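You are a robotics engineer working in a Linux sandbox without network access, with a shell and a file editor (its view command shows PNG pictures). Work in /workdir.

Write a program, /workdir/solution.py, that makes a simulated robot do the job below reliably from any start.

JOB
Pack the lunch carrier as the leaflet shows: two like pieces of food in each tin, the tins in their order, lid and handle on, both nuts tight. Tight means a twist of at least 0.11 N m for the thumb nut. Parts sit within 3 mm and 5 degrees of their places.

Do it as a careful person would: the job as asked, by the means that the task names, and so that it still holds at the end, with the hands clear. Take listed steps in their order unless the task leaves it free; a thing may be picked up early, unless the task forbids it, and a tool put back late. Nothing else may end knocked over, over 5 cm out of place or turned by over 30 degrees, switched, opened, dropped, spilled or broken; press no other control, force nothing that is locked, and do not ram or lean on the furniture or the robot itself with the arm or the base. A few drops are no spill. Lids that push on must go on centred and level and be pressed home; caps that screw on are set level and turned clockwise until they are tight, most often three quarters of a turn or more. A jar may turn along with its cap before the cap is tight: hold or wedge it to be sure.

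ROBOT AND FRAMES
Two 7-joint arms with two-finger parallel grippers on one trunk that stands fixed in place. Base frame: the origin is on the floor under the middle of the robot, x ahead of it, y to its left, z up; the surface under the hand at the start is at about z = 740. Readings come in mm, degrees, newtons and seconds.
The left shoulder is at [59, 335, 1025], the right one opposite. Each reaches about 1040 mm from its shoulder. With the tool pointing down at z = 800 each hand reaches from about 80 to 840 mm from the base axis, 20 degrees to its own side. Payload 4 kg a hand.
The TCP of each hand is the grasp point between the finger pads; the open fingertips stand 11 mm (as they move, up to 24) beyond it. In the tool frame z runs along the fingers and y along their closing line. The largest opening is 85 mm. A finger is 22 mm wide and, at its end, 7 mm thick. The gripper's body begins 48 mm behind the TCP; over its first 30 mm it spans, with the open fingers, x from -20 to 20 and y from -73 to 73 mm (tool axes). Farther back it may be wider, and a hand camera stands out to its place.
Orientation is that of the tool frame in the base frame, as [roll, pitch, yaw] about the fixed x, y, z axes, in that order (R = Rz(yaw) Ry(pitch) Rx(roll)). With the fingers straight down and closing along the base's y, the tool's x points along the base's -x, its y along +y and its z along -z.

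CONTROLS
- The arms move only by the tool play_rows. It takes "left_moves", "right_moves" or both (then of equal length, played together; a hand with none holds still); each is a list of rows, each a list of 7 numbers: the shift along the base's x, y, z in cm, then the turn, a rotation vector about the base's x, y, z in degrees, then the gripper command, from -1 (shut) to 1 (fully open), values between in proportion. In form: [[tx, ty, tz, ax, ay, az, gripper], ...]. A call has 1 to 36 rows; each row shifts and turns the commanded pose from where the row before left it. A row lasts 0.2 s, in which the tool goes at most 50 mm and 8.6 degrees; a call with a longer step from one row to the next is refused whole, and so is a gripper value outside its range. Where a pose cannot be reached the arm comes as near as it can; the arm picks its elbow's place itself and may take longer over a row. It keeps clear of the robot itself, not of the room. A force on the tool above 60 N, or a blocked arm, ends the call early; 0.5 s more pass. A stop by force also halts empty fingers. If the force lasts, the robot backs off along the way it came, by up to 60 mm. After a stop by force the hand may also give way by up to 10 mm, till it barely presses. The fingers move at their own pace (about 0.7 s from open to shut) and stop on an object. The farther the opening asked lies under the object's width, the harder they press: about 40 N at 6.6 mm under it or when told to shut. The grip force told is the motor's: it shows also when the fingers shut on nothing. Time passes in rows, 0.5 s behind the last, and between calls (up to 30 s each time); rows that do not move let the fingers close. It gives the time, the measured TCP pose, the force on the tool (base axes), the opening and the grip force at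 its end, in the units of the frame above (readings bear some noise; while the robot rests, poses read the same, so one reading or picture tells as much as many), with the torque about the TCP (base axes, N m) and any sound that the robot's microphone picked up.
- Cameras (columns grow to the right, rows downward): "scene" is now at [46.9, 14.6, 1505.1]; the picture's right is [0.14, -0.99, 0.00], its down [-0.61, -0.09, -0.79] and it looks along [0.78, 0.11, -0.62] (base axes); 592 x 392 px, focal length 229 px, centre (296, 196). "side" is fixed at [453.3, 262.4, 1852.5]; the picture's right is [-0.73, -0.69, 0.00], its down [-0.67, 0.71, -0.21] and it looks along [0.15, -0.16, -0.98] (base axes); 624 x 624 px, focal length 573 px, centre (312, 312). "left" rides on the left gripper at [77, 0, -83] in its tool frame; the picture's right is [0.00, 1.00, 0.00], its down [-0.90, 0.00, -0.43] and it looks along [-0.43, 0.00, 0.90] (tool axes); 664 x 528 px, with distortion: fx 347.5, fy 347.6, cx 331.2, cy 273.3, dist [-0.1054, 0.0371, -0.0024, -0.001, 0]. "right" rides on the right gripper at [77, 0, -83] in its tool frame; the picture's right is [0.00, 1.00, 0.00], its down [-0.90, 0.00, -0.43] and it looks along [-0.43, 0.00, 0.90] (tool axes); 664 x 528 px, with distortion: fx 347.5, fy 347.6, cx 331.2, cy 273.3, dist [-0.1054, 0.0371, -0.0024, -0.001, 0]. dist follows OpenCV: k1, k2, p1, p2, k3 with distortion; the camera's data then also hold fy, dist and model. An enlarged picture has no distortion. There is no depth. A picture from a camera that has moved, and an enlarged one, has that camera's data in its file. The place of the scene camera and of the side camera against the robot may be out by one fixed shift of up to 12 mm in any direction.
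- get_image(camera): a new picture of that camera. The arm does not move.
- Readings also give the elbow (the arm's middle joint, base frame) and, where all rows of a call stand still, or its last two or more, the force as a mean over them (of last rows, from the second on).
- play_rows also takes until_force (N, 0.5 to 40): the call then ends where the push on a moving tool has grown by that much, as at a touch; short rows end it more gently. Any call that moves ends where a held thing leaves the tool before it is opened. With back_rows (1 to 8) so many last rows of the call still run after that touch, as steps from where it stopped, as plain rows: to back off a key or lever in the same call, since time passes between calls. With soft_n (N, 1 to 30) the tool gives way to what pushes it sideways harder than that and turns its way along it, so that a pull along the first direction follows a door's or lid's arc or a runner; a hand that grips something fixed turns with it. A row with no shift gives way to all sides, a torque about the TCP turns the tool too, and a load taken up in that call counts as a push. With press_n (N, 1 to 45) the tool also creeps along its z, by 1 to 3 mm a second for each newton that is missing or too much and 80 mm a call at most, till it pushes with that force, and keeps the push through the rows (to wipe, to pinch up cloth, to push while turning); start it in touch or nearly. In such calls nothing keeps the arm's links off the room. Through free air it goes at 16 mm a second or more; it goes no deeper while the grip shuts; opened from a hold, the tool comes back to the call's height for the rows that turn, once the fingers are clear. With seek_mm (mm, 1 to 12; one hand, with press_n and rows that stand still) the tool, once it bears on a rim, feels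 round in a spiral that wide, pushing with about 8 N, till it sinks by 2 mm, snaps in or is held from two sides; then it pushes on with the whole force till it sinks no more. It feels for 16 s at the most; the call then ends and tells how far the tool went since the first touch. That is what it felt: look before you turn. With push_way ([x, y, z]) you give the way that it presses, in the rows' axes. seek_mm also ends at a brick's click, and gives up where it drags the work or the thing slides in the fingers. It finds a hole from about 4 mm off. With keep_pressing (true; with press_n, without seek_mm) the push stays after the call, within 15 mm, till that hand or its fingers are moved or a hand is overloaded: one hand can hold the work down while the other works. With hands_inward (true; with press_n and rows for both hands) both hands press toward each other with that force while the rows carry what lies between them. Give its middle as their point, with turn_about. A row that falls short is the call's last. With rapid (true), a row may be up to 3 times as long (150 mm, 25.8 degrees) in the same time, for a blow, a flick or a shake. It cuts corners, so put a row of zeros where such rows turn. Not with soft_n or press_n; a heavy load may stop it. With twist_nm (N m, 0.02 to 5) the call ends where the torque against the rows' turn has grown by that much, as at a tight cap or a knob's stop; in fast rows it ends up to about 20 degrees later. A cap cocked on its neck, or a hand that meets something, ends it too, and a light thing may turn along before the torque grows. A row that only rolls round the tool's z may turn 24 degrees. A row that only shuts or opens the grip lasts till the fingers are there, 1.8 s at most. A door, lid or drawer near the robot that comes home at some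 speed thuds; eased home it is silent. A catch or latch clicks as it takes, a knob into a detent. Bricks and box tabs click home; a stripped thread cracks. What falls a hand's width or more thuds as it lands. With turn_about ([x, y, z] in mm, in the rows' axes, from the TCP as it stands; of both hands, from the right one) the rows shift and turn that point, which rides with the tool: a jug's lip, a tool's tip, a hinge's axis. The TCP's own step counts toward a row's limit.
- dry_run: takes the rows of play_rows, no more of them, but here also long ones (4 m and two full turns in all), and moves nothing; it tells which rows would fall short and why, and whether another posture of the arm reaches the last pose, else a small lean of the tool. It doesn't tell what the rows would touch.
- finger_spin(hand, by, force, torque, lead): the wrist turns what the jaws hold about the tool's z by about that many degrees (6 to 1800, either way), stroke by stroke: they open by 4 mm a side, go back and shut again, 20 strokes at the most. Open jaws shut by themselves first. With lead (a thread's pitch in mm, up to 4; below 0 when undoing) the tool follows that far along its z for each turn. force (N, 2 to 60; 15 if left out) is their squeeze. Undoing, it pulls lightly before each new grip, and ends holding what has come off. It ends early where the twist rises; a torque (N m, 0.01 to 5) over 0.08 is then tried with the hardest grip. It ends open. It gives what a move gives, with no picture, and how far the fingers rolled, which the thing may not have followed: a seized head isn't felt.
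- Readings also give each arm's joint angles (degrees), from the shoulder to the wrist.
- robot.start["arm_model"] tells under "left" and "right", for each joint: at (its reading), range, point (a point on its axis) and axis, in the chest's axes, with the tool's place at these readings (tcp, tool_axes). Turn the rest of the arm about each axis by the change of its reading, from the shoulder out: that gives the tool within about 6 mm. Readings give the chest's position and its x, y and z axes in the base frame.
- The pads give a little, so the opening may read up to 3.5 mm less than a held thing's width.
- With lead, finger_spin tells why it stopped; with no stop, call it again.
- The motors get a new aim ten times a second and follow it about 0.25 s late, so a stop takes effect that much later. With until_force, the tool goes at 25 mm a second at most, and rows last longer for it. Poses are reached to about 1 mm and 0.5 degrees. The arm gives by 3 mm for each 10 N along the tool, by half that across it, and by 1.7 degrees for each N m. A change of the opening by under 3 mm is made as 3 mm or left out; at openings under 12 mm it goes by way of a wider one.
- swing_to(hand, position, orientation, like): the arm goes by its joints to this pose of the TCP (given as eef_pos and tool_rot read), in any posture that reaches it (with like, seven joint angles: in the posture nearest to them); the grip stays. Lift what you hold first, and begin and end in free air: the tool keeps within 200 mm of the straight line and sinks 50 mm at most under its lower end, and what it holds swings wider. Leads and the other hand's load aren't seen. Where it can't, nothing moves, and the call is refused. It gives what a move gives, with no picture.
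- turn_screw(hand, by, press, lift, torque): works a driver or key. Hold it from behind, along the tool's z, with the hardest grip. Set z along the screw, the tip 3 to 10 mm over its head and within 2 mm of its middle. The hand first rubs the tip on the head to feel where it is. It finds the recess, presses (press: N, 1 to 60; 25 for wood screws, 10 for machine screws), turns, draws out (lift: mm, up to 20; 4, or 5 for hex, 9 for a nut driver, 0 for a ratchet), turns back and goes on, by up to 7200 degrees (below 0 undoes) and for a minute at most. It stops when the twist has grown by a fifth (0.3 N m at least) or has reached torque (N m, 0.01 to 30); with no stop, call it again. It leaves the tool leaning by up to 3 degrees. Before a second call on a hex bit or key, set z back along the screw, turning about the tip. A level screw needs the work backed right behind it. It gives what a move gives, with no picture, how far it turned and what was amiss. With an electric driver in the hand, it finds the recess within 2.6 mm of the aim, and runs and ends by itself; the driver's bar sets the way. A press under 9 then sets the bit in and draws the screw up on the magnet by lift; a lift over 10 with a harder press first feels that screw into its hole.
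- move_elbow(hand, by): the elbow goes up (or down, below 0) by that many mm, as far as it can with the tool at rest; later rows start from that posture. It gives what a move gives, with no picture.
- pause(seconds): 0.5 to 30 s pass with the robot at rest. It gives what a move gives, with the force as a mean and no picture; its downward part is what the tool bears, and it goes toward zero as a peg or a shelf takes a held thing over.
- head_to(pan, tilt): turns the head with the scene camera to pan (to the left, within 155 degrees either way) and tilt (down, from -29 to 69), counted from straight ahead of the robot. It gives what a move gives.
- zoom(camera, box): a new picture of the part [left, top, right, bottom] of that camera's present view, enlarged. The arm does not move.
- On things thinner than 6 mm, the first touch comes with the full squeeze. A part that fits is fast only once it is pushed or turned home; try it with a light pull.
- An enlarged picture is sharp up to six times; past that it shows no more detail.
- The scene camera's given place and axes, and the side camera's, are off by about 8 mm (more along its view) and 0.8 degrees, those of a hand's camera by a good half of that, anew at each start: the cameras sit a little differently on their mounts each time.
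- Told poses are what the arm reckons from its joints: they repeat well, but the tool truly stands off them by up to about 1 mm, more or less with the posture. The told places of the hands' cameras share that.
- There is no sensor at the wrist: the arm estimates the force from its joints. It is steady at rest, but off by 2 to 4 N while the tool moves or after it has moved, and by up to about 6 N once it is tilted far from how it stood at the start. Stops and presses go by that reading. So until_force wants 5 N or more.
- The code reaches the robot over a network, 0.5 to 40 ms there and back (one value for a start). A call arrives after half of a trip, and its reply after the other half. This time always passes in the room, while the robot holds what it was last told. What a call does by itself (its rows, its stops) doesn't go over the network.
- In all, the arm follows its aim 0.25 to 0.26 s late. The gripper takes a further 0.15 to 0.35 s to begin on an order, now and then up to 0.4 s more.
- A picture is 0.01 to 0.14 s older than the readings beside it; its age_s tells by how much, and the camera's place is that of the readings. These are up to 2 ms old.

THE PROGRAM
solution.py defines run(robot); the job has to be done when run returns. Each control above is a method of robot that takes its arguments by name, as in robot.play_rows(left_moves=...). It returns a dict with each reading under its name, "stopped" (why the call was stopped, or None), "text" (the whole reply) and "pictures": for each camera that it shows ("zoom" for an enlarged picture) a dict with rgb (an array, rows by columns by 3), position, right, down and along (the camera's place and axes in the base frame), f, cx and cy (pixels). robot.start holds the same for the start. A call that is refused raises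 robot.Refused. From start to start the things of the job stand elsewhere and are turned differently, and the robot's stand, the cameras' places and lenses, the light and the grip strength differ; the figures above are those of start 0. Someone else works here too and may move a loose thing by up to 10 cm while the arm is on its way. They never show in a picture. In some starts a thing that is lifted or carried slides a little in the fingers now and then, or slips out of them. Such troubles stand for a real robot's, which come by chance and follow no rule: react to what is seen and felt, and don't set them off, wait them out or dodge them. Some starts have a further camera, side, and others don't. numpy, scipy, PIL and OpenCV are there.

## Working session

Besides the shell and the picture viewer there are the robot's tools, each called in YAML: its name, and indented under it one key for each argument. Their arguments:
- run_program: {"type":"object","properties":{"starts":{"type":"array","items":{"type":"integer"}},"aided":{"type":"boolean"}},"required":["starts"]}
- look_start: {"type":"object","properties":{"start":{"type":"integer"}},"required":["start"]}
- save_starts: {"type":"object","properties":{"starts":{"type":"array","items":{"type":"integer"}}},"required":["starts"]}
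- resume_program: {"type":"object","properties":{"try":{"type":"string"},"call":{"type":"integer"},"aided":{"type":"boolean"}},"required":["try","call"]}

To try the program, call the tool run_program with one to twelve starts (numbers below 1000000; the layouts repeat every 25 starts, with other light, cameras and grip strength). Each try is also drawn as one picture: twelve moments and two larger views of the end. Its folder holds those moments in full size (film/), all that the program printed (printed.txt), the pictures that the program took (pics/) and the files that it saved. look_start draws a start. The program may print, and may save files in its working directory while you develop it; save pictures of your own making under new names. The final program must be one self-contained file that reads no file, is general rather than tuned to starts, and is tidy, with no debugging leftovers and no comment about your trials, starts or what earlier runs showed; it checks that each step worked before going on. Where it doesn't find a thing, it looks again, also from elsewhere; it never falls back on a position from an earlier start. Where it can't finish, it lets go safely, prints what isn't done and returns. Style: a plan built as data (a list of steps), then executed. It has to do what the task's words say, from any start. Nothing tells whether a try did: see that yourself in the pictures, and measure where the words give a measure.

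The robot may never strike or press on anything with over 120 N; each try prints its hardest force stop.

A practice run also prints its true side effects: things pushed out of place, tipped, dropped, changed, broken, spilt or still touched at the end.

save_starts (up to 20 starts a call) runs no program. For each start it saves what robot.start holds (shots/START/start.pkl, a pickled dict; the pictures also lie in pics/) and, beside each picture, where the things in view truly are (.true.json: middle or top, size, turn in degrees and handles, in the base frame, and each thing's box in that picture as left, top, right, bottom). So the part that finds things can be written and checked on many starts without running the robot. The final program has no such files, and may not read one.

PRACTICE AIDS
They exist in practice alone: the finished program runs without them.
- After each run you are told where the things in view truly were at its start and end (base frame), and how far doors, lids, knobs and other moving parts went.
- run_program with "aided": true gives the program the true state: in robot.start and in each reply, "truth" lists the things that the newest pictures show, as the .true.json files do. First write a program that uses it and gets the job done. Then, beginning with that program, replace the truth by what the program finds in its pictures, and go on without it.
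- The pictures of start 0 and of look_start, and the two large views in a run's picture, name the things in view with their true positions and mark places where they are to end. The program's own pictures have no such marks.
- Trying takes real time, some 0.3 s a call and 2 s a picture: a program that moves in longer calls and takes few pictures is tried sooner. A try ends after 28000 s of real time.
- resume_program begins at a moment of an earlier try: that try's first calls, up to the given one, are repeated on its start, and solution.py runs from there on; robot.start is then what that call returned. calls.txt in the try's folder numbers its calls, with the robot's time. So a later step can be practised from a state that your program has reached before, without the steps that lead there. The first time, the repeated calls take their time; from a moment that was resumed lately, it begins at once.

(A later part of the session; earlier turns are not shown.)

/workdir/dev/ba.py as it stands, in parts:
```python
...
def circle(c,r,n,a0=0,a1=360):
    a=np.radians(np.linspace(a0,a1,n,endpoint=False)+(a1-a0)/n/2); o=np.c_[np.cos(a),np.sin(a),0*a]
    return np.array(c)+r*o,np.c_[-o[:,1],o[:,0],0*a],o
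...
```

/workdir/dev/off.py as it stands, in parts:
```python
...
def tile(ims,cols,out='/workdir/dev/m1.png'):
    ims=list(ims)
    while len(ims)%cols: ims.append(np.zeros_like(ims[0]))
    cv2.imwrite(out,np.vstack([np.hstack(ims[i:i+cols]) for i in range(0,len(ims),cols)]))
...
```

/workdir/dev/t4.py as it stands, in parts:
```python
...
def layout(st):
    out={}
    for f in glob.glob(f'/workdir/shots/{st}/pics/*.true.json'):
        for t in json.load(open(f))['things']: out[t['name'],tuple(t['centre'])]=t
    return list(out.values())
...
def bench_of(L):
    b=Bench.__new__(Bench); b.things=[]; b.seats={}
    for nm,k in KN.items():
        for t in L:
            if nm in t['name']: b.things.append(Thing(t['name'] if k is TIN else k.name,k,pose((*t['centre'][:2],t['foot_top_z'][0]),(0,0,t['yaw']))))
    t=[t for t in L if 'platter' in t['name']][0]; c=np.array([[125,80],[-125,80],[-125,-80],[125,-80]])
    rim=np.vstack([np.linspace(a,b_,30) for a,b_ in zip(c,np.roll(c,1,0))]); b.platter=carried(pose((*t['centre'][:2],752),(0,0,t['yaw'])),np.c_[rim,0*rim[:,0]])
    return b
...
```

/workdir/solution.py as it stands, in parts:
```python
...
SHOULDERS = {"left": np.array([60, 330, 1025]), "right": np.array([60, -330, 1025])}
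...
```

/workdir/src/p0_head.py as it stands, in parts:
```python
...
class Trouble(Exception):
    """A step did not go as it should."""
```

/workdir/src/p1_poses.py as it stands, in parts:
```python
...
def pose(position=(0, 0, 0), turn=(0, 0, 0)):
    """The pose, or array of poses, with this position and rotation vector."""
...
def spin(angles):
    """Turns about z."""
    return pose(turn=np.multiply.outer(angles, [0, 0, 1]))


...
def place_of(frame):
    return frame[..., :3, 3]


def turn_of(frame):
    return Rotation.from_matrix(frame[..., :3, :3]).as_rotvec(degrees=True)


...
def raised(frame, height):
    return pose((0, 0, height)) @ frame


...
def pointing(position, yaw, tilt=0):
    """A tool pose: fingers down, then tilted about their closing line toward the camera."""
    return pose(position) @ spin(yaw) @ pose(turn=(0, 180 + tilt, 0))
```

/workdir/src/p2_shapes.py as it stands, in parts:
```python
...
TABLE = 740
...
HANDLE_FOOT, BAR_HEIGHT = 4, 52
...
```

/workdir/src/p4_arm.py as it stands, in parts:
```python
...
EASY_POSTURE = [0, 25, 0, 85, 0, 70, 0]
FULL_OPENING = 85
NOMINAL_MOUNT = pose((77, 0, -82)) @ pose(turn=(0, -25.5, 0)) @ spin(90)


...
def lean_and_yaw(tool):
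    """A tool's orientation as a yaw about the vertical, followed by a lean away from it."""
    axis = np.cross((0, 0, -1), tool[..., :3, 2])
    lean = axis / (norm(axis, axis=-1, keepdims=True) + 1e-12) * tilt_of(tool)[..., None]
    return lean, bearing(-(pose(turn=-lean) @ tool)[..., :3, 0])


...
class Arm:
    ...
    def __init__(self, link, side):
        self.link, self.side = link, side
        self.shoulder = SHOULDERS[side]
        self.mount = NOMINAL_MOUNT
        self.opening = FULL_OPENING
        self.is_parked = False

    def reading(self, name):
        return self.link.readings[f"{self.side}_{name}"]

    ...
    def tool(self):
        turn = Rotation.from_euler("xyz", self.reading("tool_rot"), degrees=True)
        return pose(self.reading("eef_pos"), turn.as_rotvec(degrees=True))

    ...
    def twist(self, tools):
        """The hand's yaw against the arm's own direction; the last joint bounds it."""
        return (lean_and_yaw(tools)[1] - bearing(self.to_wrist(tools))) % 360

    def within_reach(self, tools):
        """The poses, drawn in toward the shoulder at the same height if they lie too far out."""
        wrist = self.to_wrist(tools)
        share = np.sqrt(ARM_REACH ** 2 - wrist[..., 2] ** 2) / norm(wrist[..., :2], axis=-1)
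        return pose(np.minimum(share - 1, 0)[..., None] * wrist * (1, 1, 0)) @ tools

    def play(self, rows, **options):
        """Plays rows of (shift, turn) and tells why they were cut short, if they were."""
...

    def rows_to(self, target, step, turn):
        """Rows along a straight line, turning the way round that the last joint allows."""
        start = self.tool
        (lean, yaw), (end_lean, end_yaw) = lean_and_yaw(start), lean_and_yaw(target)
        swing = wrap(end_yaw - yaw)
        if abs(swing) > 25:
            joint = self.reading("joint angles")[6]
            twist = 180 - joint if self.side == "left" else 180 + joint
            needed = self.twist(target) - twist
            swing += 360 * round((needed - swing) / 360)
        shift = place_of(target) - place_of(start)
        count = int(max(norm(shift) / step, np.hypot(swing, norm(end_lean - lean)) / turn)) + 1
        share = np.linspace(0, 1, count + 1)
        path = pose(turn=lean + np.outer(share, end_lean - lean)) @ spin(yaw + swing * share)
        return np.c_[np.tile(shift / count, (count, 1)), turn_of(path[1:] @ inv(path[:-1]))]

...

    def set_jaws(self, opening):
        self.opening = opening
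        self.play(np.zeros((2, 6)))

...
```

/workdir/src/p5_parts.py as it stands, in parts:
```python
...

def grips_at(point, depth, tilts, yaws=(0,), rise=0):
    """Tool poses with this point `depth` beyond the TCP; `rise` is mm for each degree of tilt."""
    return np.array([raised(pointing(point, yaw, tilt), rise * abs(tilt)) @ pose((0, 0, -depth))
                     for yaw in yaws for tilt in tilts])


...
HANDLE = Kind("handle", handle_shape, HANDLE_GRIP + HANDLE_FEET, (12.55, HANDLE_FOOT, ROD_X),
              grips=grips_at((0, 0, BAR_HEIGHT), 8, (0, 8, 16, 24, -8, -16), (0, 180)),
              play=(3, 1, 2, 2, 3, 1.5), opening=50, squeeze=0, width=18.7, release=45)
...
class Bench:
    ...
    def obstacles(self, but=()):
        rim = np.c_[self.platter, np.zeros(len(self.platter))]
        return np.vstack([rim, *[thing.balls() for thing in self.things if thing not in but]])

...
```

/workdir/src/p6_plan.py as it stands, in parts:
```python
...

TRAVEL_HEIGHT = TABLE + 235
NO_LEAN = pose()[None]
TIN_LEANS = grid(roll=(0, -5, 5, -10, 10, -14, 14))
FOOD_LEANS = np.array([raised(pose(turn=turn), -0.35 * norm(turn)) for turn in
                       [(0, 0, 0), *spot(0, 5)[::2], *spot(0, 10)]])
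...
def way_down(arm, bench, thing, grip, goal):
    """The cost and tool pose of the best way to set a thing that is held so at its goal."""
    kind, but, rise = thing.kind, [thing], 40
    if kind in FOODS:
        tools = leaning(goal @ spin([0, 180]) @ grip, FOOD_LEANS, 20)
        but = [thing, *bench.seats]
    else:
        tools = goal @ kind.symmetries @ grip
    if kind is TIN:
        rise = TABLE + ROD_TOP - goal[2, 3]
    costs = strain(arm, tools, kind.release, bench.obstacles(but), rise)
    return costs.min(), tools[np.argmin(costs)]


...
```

```bash
cd /workdir && tail -n 60 runs/019_start0/log.txt | cut -c1-220; ls runs/019_start0; tail -n 30 runs/019_start0/solution.py | cut -c1-260
```

```text
3 [631.0, 243.0, 888.0] rel 163.0 [880.0, 896.0] [631.0, 168.0] -91.0 hd 0 [871.0, 933.0] T 0.0 [-0.6, 1.1, 1.0] 23.0 19.4 50.0 205.9  
7 [631.0, 244.0, 887.0] rel 209.0 [879.0, 895.0] [630.0, 169.0] -91.0 hd 0 [871.0, 933.0] T -0.04 [-2.4, -1.1, -0.7] 23.0 19.1 49.9 225.2  
11 [631.0, 245.0, 886.0] rel 253.0 [878.0, 894.0] [630.0, 170.0] -91.0 hd 0 [871.0, 933.0] T -0.06 [-2.3, 1.8, 0.1] 23.0 19.3 49.6 244.6  
15 [631.0, 246.0, 885.0] rel 269.0 [877.0, 893.0] [629.0, 171.0] -91.0 hd 0 [871.0, 933.0] T -0.03 [-3.5, 4.2, 2.7] 25.0 18.7 50.1 265.8  
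19 [638.0, 253.0, 884.0] rel 349.0 [876.0, 892.0] [630.0, 179.0] -96.0 hd 0 [871.0, 933.0] T 0.04 [-0.8, 4.6, 0.2] 23.0 17.5 51.1 286.7  
21 [646.0, 253.0, 888.0] rel 306.0 [879.0, 897.0] [653.0, 178.0] -88.0 hd 8 [873.0, 939.0] T 0.16 [3.2, 2.3, 0.9] 21.4 3.0 49.5 298.0  
   TRUE thumb nut [([632.0, 256.0, 884.0], -131.0, 0, [876.0, 892.0]), ([619.0, 49.0, 767.0], -23.0, 1, [759.0, 775.0])]
   TRUE thumb nut [([632.0, 256.0, 884.0], -131.0, 0, [876.0, 892.0]), ([541.0, 20.0, 748.0], -23.0, 0, [740.0, 756.0])]
[631.0, 94.0, 916.0] [664.87 108.92 740.  ]
B on [665.0, 108.0, 893.0] rel 9.0 [885.0, 901.0] [648.0, 182.0] -77.0 hd 0 [871.0, 933.0] T 0.05 [0.8, 0.2, -0.7] 23.0 18.8 -89.9 334.3 stopped in row 8 (left hand): the force  
3 [665.0, 109.0, 888.0] rel 15.0 [880.0, 896.0] [648.0, 182.0] -77.0 hd 0 [871.0, 933.0] T -0.02 [-3.4, 1.1, 1.2] 23.0 19.8 -130.3 355.2  
7 [665.0, 109.0, 887.0] rel 60.0 [879.0, 895.0] [649.0, 182.0] -77.0 hd 0 [871.0, 933.0] T 0.0 [2.0, 0.9, 2.2] 23.0 18.4 -130.0 375.7  
11 [665.0, 108.0, 886.0] rel 105.0 [878.0, 894.0] [649.0, 182.0] -77.0 hd 0 [871.0, 933.0] T -0.04 [-0.3, -1.2, 1.5] 23.0 17.2 -130.0 396.1  
15 [665.0, 108.0, 885.0] rel 150.0 [877.0, 893.0] [648.0, 182.0] -78.0 hd 0 [871.0, 933.0] T -0.08 [0.0, -3.4, 0.8] 23.0 18.6 -130.1 416.8  
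19 [665.0, 108.0, 884.0] rel 168.0 [876.0, 892.0] [648.0, 181.0] -78.0 hd 0 [871.0, 933.0] T 0.0 [0.9, -2.6, 0.1] 25.0 18.5 -130.2 437.4  
21 [664.0, 108.0, 884.0] rel 15.0 [876.0, 892.0] [648.0, 181.0] -78.0 hd 0 [871.0, 933.0] T -0.02 [-0.2, -2.6, 0.0] 23.0 18.8 -130.4 448.4  
0 [0.06, -0.01, 0.05, 0.01, 0.01, 0.0, -0.06, -0.03] [664.0, 108.0, 884.0] rel 286.0 [876.0, 892.0] [648.0, 181.0] -78.0 hd 0 [871.0, 933.0] T -0.03 [2.9, -0.8, 1.9] 23.0 38.8 -129.8 467.6  
1 [-0.07, -0.05, 0.02, 0.03, 0.02, -0.05, 0.06, 0.0] [664.0, 107.0, 884.0] rel 203.0 [875.0, 892.0] [648.0, 181.0] -78.0 hd 0 [871.0, 933.0] T 0.0 [2.3, -3.2, -1.6] 24.2 38.9 -130.3 484.4  
2 [-0.01, -0.1, -0.06, -0.01, 0.02, -0.03, -0.01, 0.02] [665.0, 108.0, 884.0] rel 121.0 [876.0, 892.0] [649.0, 181.0] -77.0 hd 0 [871.0, 933.0] T 0.02 [-0.9, -2.3, -1.2] 25.0 35.0 -130.0 500.6  
3 [-0.02, -0.05, -0.08, -0.08, -0.03, -0.05, 0.12, -0.08] [664.0, 107.0, 883.0] rel 42.0 [875.0, 891.0] [648.0, 180.0] -78.0 hd 0 [871.0, 933.0] T -0.08 [1.1, -1.6, -1.7] 25.0 35.9 -130.0 516.5  
4 [0.02, 0.01, -0.1, -0.1, 0.01, -0.07, 0.0, 0.02] [664.0, 107.0, 883.0] rel 331.0 [875.0, 891.0] [649.0, 181.0] -78.0 hd 0 [871.0, 934.0] T 0.02 [0.3, -2.9, -1.9] 23.0 38.5 -129.8 533.0  
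     [665.0, 107.0, 883.0] rel 252.0 [875.0, 891.0] [649.0, 180.0] -78.0 hd 1 [870.0, 934.0] T 0.13 [1.1, -0.7, -2.1] 23.0 35.8 -119.9 548.0  
5 [0.05, 0.1, 0.02, -0.12, 0.0, 0.02, 0.13, 0.09] [664.0, 107.0, 883.0] rel 242.0 [875.0, 891.0] [648.0, 181.0] -78.0 hd 1 [870.0, 934.0] T 0.09 [-0.8, 0.9, -0.3] 23.0 36.4 -130.0 549.4  
     [665.0, 107.0, 883.0] rel 237.0 [875.0, 891.0] [649.0, 181.0] -78.0 hd 1 [870.0, 934.0] T 0.15 [-2.7, -1.6, -0.8] 25.0 33.1 -59.8 556.3  
     [665.0, 107.0, 883.0] rel 236.0 [875.0, 891.0] [649.0, 181.0] -78.0 hd 1 [870.0, 934.0] T 0.17 [0.6, 0.0, -3.1] 23.0 35.9 -89.8 560.8  
     [663.0, 109.0, 883.0] rel 231.0 [875.0, 891.0] [651.0, 183.0] -81.0 hd 1 [870.0, 935.0] T 0.24 [-3.1, 1.8, -1.0] 23.0 36.3 -99.7 562.2  
     [662.0, 110.0, 883.0] rel 230.0 [874.0, 891.0] [659.0, 187.0] -90.0 hd 2 [870.0, 938.0] T 0.19 [-4.6, 3.9, -1.2] 23.8 36.6 -109.7 563.5  
6 [0.15, 0.1, -0.11, 0.17, 0.24, 0.19] [662.0, 110.0, 883.0] rel 229.0 [874.0, 891.0] [659.0, 187.0] -89.0 hd 2 [870.0, 938.0] T 0.19 [-4.6, 3.9, -1.2] 23.8 36.6 -109.7 563.5  
     [655.0, 262.0, 884.0] rel 298.0 [876.0, 892.0] [658.0, 187.0] -88.0 hd 1 [870.0, 934.0] T 0.14 [0.8, 7.9, 18.7] 16.0 2.1 120.8 576.9  
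     [655.0, 262.0, 884.0] rel 298.0 [876.0, 892.0] [658.0, 187.0] -88.0 hd 1 [870.0, 934.0] T 0.23 [-1.6, 9.1, 19.1] 15.6 1.0 111.1 578.2  
     [655.0, 262.0, 884.0] rel 298.0 [876.0, 892.0] [658.0, 187.0] -88.0 hd 1 [870.0, 934.0] T 0.15 [-1.5, 10.0, 18.4] 15.2 0.6 100.9 579.6  
     [655.0, 262.0, 884.0] rel 298.0 [876.0, 892.0] [658.0, 187.0] -88.0 hd 1 [870.0, 934.0] T 0.19 [1.8, 8.2, 18.5] 15.6 1.7 90.8 581.0  
     [655.0, 261.0, 884.0] rel 297.0 [876.0, 892.0] [658.0, 187.0] -88.0 hd 1 [870.0, 934.0] T 0.13 [4.8, 8.2, 16.6] 16.4 1.9 80.8 582.3  
     [654.0, 261.0, 884.0] rel 291.0 [876.0, 892.0] [657.0, 186.0] -88.0 hd 1 [870.0, 934.0] T 0.15 [6.5, 7.5, 13.2] 17.2 2.4 61.0 585.0  
     [657.0, 256.0, 886.0] rel 288.0 [878.0, 895.0] [656.0, 181.0] -93.0 hd 3 [871.0, 937.0] T 0.36 [7.7, 6.2, 15.0] 17.2 2.6 51.1 586.4  
0 [0.14, 0.23, 0.15, 0.19, 0.13, 0.05, 0.15, 0.36] [657.0, 256.0, 886.0] rel 288.0 [878.0, 895.0] [656.0, 181.0] -93.0 hd 3 [871.0, 937.0] T 0.36 [7.7, 6.2, 15.0] 17.2 2.6 51.1 586.4  
     [657.0, 259.0, 884.0] rel 243.0 [876.0, 892.0] [662.0, 184.0] -87.0 hd 1 [870.0, 934.0] T 0.16 [3.9, 3.7, 5.7] 15.6 0.8 80.1 599.5  
     [662.0, 253.0, 886.0] rel 242.0 [878.0, 895.0] [661.0, 178.0] -92.0 hd 2 [871.0, 937.0] T 0.36 [5.5, 2.6, 9.5] 15.6 2.2 70.3 600.8  
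     [664.0, 247.0, 889.0] rel 243.0 [880.0, 898.0] [659.0, 172.0] -98.0 hd 4 [872.0, 940.0] T 0.37 [4.5, 3.9, 10.4] 16.0 2.4 60.3 602.2  
1 [0.06, 0.0, 0.0, 0.03, 0.16, 0.36, 0.37] [664.0, 247.0, 889.0] rel 243.0 [880.0, 898.0] [659.0, 172.0] -98.0 hd 4 [872.0, 940.0] T 0.37 [4.5, 3.9, 10.4] 16.0 2.4 60.3 602.2  
     [655.0, 99.0, 883.0] rel 224.0 [875.0, 891.0] [663.0, 174.0] -97.0 hd 1 [870.0, 934.0] T 0.14 [-2.4, -3.2, 9.8] 15.2 2.3 -59.8 615.8  
     [655.0, 99.0, 883.0] rel 224.0 [875.0, 891.0] [664.0, 174.0] -97.0 hd 1 [870.0, 934.0] T 0.13 [-1.5, -5.3, 9.6] 14.8 1.5 -70.0 617.2  
     [655.0, 99.0, 883.0] rel 224.0 [875.0, 891.0] [664.0, 174.0] -97.0 hd 1 [870.0, 934.0] T 0.13 [-2.6, -3.9, 10.3] 14.8 0.9 -100.1 621.2  
0 [0.14, 0.13, 0.03, 0.06, 0.13, 0.06, 0.11, 0.1] [655.0, 99.0, 883.0] rel 224.0 [875.0, 891.0] [664.0, 174.0] -97.0 hd 1 [870.0, 934.0] T 0.1 [-2.9, -3.1, 9.6] 14.4 0.1 -130.1 625.2  
     [670.0, 94.0, 885.0] rel 176.0 [876.0, 893.0] [639.0, 162.0] -67.0 hd 2 [872.0, 935.0] T 0.28 [-3.1, -0.4, 2.1] 16.0 2.6 -79.5 636.1  
     [665.0, 96.0, 885.0] rel 173.0 [876.0, 894.0] [640.0, 168.0] -74.0 hd 4 [872.0, 939.0] T 0.45 [-5.7, 1.2, 4.5] 16.4 3.0 -89.0 637.5  
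     [661.0, 99.0, 886.0] rel 172.0 [877.0, 895.0] [645.0, 174.0] -83.0 hd 6 [872.0, 941.0] T 0.49 [-8.2, 5.3, 5.5] 16.4 3.7 -98.8 638.8  
1 [-0.03, 0.06, 0.28, 0.45, 0.49] [661.0, 99.0, 886.0] rel 172.0 [877.0, 895.0] [645.0, 174.0] -83.0 hd 6 [872.0, 941.0] T 0.49 [-8.2, 5.3, 5.5] 16.4 3.7 -98.8 638.8  
calls.txt
film
film.png
log.txt
n.pkl
n.png
pics
printed.txt
r.pkl
r.png
r2.pkl
r2.png
r3.pkl
r3.png
sn5.pkl
sn5.png
solution.py
    def state(tag,o):
        b.snap(h,'n'); p=b.pose(h)[0]; t=min(b.T['thumb nut'],key=lambda t:np.linalg.norm(t['centre']-p)); f=b.T['carrier frame'][0]; hd=b.T['carrier handle'][0]
        print(tag,t['centre'],'rel',(t['yaw']-f['yaw'])%360,t['foot_top_z'],f['centre'][:2],f['yaw'],'hd',hd['tilt'],hd['foot_top_z'],'T',tz(o),o['left_force'],o['left_finger_gap'],o['left_finger_force'],o['left_tool_rot'][2],o['time_s'],(o['stopped'] or '')[:
    def strokes(p,R,n):
        b.move(h,p,rz(-40)*R)
        for k in range(n):
            Z=[0]*6
            rows=[Z+[G(33)]]+[[0,0,0,0,0,20,G(33)]]*4+[Z+[G(33)],Z+[G(21)]]+[[0,0,-.0055,0,0,-20,G(21)]]*4+[Z+[G(21)]]
            o=b.rows(h,rows); b.grip[h]=G(21)
            if k%4==3 or k==n-1: state(k,o); b.jaw(h,33); b.move(h,p-[0,0,(k+1)*.22],rz(-40)*R)
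    strokes(pA,RA,22); b.by(h,[0,0,80]); pA=pA-[0,0,5]
    N=np.array([619,68,748.]); R=ori(90,28,90)
    b.move(h,[620,0,990],R); b.jaw(h,40); b.move(h,N-R.apply([0,0,100])); b.move(h,N-R.apply([0,0,23]),step=10); b.jaw(h,21); b.by(h,[0,-20,20],still=2); b.snap(h,'r'); b.truth('thumb nut')
    N=np.array([540,20,748.]); b.move(h,N-R.apply([0,0,23])+[0,0,10]); b.by(h,[0,0,-10],step=3); b.jaw(h,45); b.by(h,[0,0,60]); b.snap(h,'r2'); b.truth('thumb nut')
    R=ori(130); b.move(h,N+[0,0,80],R); b.move(h,N+[0,0,19],step=15); b.jaw(h,21); b.move(h,N+[0,0,220]); pB=np.array([631,94,0.]); RB=ori(90)
    b.move(h,pB+[0,0,935],RB,still=2); b.snap(h,'r3'); t=max(b.T['thumb nut'],key=lambda t:t['centre'][2]); F,FY=b.at('carrier frame'); X=F+75*unit(FY); print(t['centre'],X)
    pB=(b.pose(h)[0]+X-t['centre'])*[1,1,0]; b.move(h,pB+[0,0,918],still=2); o=b.move(h,pB+[0,0,890],step=1.5,until_force=5); state('B on',o); pB=b.pose(h)[0]
    strokes(pB,RB,22); pB=pB-[0,0,5]
    def tighten(p,R,g):
        b.by(h,[0,0,60]); b.move(h,p+[0,0,60],rz(40)*R); 
        for k in range(12):
            b.move(h,p,rz(40)*R,astep=8); b.jaw(h,g); ts=[]
            for j in range(8):
                o=b.rows(h,[[0,0,0,0,0,-5,b.grip[h]]]*2+[[0]*6+[b.grip[h]]]*2); ts.append(tz(o))
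                if tz(o)>.12: state('    ',o)
                if len(ts)>2 and min(ts[-3:])>.15: break
            state(f'{k} {ts}',o); b.jaw(h,33)
            if len(ts)>2 and min(ts[-3:])>.15: break
    tighten(pB,RB,15); tighten(pA,RA,15); tighten(pB,RB,15)
    b.by(h,[0,0,80]); b.scene(pA,300,'sn5')
```

```bash
cd /workdir && python3 - <<'EOF'
import re
p='src/p4_arm.py'; s=open(p).read()
old=s[s.index("    def rows_to(self"):s.index("    def set_jaws")]
new='''    def rows(self, targets, step, turn):
        """Rows along straight lines, turning the way round that the last joint allows."""
        rows = []
        for start, end in zip((self.tool, *targets), targets):
            (lean, yaw), (end_lean, end_yaw) = lean_and_yaw(start), lean_and_yaw(end)
            swing = end_yaw - yaw
            swing += 360 * round((self.twist(end) - self.twist(start) - swing) / 360)
            shift = place_of(end) - place_of(start)
            count = int(max(norm(shift) / step, np.hypot(swing, norm(end_lean - lean)) / turn)) + 1
            share = np.linspace(0, 1, count + 1)
            path = pose(turn=lean + np.outer(share, end_lean - lean)) @ spin(yaw + swing * share)
            rows += [[*shift / count, *change] for change in turn_of(path[1:] @ inv(path[:-1]))]
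        return rows

    def move(self, *targets, step=45, turn=7.5):
        """Goes through free air from pose to pose."""
        stopped = self.play([*self.rows(targets, step, turn), np.zeros(6)])
        if stopped:
            raise Trouble(f"the {self.side} arm {stopped}")
        miss = inv(self.tool) @ targets[-1]
        if norm(place_of(miss)) > 5 or norm(turn_of(miss)) > 3:
            raise Trouble(f"the {self.side} arm fell short")

    def ladder(self, tool, height):
        """Poses from this one up to a height, as straight as the arm's reach allows."""
        top = max(height - tool[2, 3], 0)
        rises = [rise for rise in (45, 120) if rise < top - 20] + [top]
        return [self.within_reach(raised(tool, rise)) for rise in rises]

    def travel(self, target, height=TRAVEL_HEIGHT):
        """Goes up, across at this height and down to a pose."""
        up, down = self.ladder(self.tool, height), self.ladder(target, height)[::-1]
        self.move(*up, up[-1], down[0], *down, target)

    def feel(self, *targets, force, step=4):
        """Goes slowly from pose to pose and tells whether it met something on the way."""
        return bool(self.play(self.rows(targets, step, 2), until_force=force))

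'''
s=s.replace(old,new)
s=s.replace("FULL_OPENING = 85\n","FULL_OPENING = 85\nTRAVEL_HEIGHT = TABLE + 260\n")
s=s.replace('''        self.is_parked = False
''','''        self.is_parked = False
        self.load = None  # the thing that it holds
        self.grip = None  # the tool's pose in that thing's frame
''')
open(p,'w').write(s)

p='src/p6_plan.py'; s=open(p).read()
s=s.replace("TRAVEL_HEIGHT = TABLE + 235\nNO_LEAN = pose()[None]\n","")
s=s.replace("goal @ spin([0, 180]) @ grip, FOOD_LEANS","goal @ spin([90, 270]) @ grip, FOOD_LEANS")
open(p,'w').write(s)

p='src/p5_parts.py'; s=open(p).read()
s=s.replace('''def grips_at(point, depth, tilts, yaws=(0,), rise=0):
    """Tool poses with this point `depth` beyond the TCP; `rise` is mm for each degree of tilt."""
    return np.array([raised(pointing(point, yaw, tilt), rise * abs(tilt)) @ pose((0, 0, -depth))
                     for yaw in yaws for tilt in tilts])
''','''def grips_at(point, depth, tilts, yaws=(0,), rolls=(0,), rise=0):
    """Tool poses with this point `depth` beyond the TCP; `rise` is mm for each degree of tilt."""
    return np.array([raised(pointing(point, yaw, tilt), rise * abs(tilt))
                     @ pose(turn=(roll, 0, 0)) @ pose((0, 0, -depth))
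                     for yaw, tilt, roll in product(yaws, tilts, rolls)])
''')
s=s.replace('''              grips=grips_at((0, 0, BAR_HEIGHT), 8, (0, 8, 16, 24, -8, -16), (0, 180)),''','''              grips=grips_at((0, 0, BAR_HEIGHT), 8, (0, 8, 16, 24, -8, -16), (0,),
                             (0, 8, 16, 24, -8, -16, -24)),''')
open(p,'w').write(s)
EOF
cd dev && export OMP_NUM_THREADS=1 && python3 t4.py
```

```text
0 l nut:l0/0(0) slide 129/-24->[606  92] l0 n25(4) room53/54 r r l l r l r r lid:r20/20(9) han:r18/18(10) l l
1 l nut:l0/0(0) nut:l0/0(0) slide 116/-46->[606 164] l0 n25(4) room57/57 l l l l r l l r lid:r28/28(12) han:r24/24(10) l l
2 l nut:l0/0(0) nut:l0/0(0) slide 55/-20->[606  92] l0 n25(4) room57/57 r r l l r l l r r r l l
3 l nut:l0/0(0) nut:l0/0(0) slide 161/65->[618 200] l8 n25(6) room35/50 vin:l0/0(inf) l l l r l l r lid:r28/28(12) han:r22/22(9) l l
4 l nut:l0/0(0) slide 134/-28->[570 248] l0 n25(4) room33/57 l l l l l l l l l han:r22/22(12) l nut:l20/20(10)
5 l slide 140/81->[594 164] l0 n25(5) room50/56 r l l l r l l r r r l r
6 l nut:l0/0(0) nut:l0/0(0) slide 123/-82->[594 188] l0 n25(4) room43/47 slide 12/0->[606 188] l0 n25(4) room46/46 slide 0/-8->[606 188] l0 n25(4) room46/50 l l l l l l l bis:l0/0(inf) lid:l28/28(11) han:r25/25(12) l l
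7 l slide 28/66->[606 104] l0 n25(4) room38/50 r r l l r l l r r r r nut:l10/10(10)
8 l nut:l0/0(0) slide 105/-17->[570 188] l0 n25(4) room28/51 l l l l l l l r r r l l
9 l nut:l0/0(0) slide 113/-19->[570 188] l0 n25(4) room46/51 l l l l l l l l l han:r16/16(9) nut:l10/10(10) l
10 l nut:l0/0(0) slide 195/77->[558 188] l8 n25(6) room43/49 slide 12/0->[570 188] l0 n25(4) room49/51 l l l l l l l l r r l l
11 l nut:l0/0(0) slide 99/-14->[618  68] l0 n25(4) room50/55 r r l l r l l r r r l l
12 l slide 76/89->[618 152] l0 n25(4) room40/47 r l l l kib:r0/10(12) l l bis:r0/10(10) lid:r28/28(11) han:r22/22(9) l l
13 l slide 75/57->[594 128] l0 n25(4) room48/48 l l l l l l l r r han:r25/25(11) l l
14 l nut:l0/0(0) slide 99/60->[618 104] l0 n25(4) room48/48 r r red:l16/16(9) l r l l r r r l l
15 l nut:l0/0(0) slide 106/-16->[582 176] l0 n25(4) room44/55 l l l l l l l r r r l nut:l20/20(11)
16 l nut:l10/10(4) slide 203/-8->[558 164] l0 n25(4) room42/56 l l l l l l l r r r l nut:l28/28(14)
17 l nut:l0/0(0) slide 62/79->[630 176] l0 n25(4) room43/56 l l red:l24/24(11) l l l l r lid:r20/20(9) han:r18/18(9) l l
18 l nut:l0/0(0) slide 65/-40->[630  32] l0 n25(4) room57/65 r r l r r yel:l5/0(10) r r lid:r35/35(14) han:r25/25(12) l l
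19 l nut:l28/28(13) slide 147/85->[570 260] l0 n25(4) room37/54 l l l l l l l l l han:r22/22(12) l l
20 l slide 38/42->[558 140] l0 n25(4) room80/83 slide 12/-1->[558 128] r0 n25(4) room72/72 slide 12/-1->[558 116] r0 n25(4) room60/60 slide 12/0->[570 116] r0 n25(4) room60/60 r r red:l16/16(10) l r l l r l r l l
21 l slide 117/62->[594 104] l0 n25(4) room55/55 r r l l r yel:l24/24(13) l r lid:r35/35(14) r l l
22 l nut:l0/0(0) nut:l0/0(0) slide 152/-63->[606 140] l0 n25(5) room40/51 l l l l l l l r r r l l
23 l nut:l0/0(0) slide 100/68->[630  56] l0 n25(5) room56/64 r r l l r l r r r r r nut:r28/28(17)
24 l nut:l0/0(0) nut:l0/0(0) slide 115/-27->[618 116] l0 n25(4) room33/51 r r l l r l l r r han:r25/25(11) l l
3.0919089317321777
```

```bash
cd /workdir/dev && export OMP_NUM_THREADS=1 && cat > t5.py <<'EOF'
from t4 import *
import matplotlib
EOF
cat > t5.py <<'EOF'
from t4 import *
ims=[]
for st in (3,6,12,19):
    b=bench_of(layout(st)); im=np.full((560,1000,3),255,np.uint8); P=lambda p:(int(700-p[1]),int(980-p[0]))
    for o in b.obstacles(): cv2.circle(im,P(o),1,(0,0,0),-1)
    for t in b.things: cv2.putText(im,t.name[:3],P(place_of(t.frame)),0,.5,(0,0,255))
    for h,c in(('left',(255,0,0)),('right',(0,150,0))): cv2.circle(im,P(SHOULDERS[h]),712,c,1)
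    cv2.putText(im,str(st),(10,30),0,1,(0,0,0)); ims.append(cv2.resize(im,None,fx=.7,fy=.7,interpolation=cv2.INTER_AREA))
tile(ims,2)
EOF
python3 t5.py
```

```text
(no output)
```

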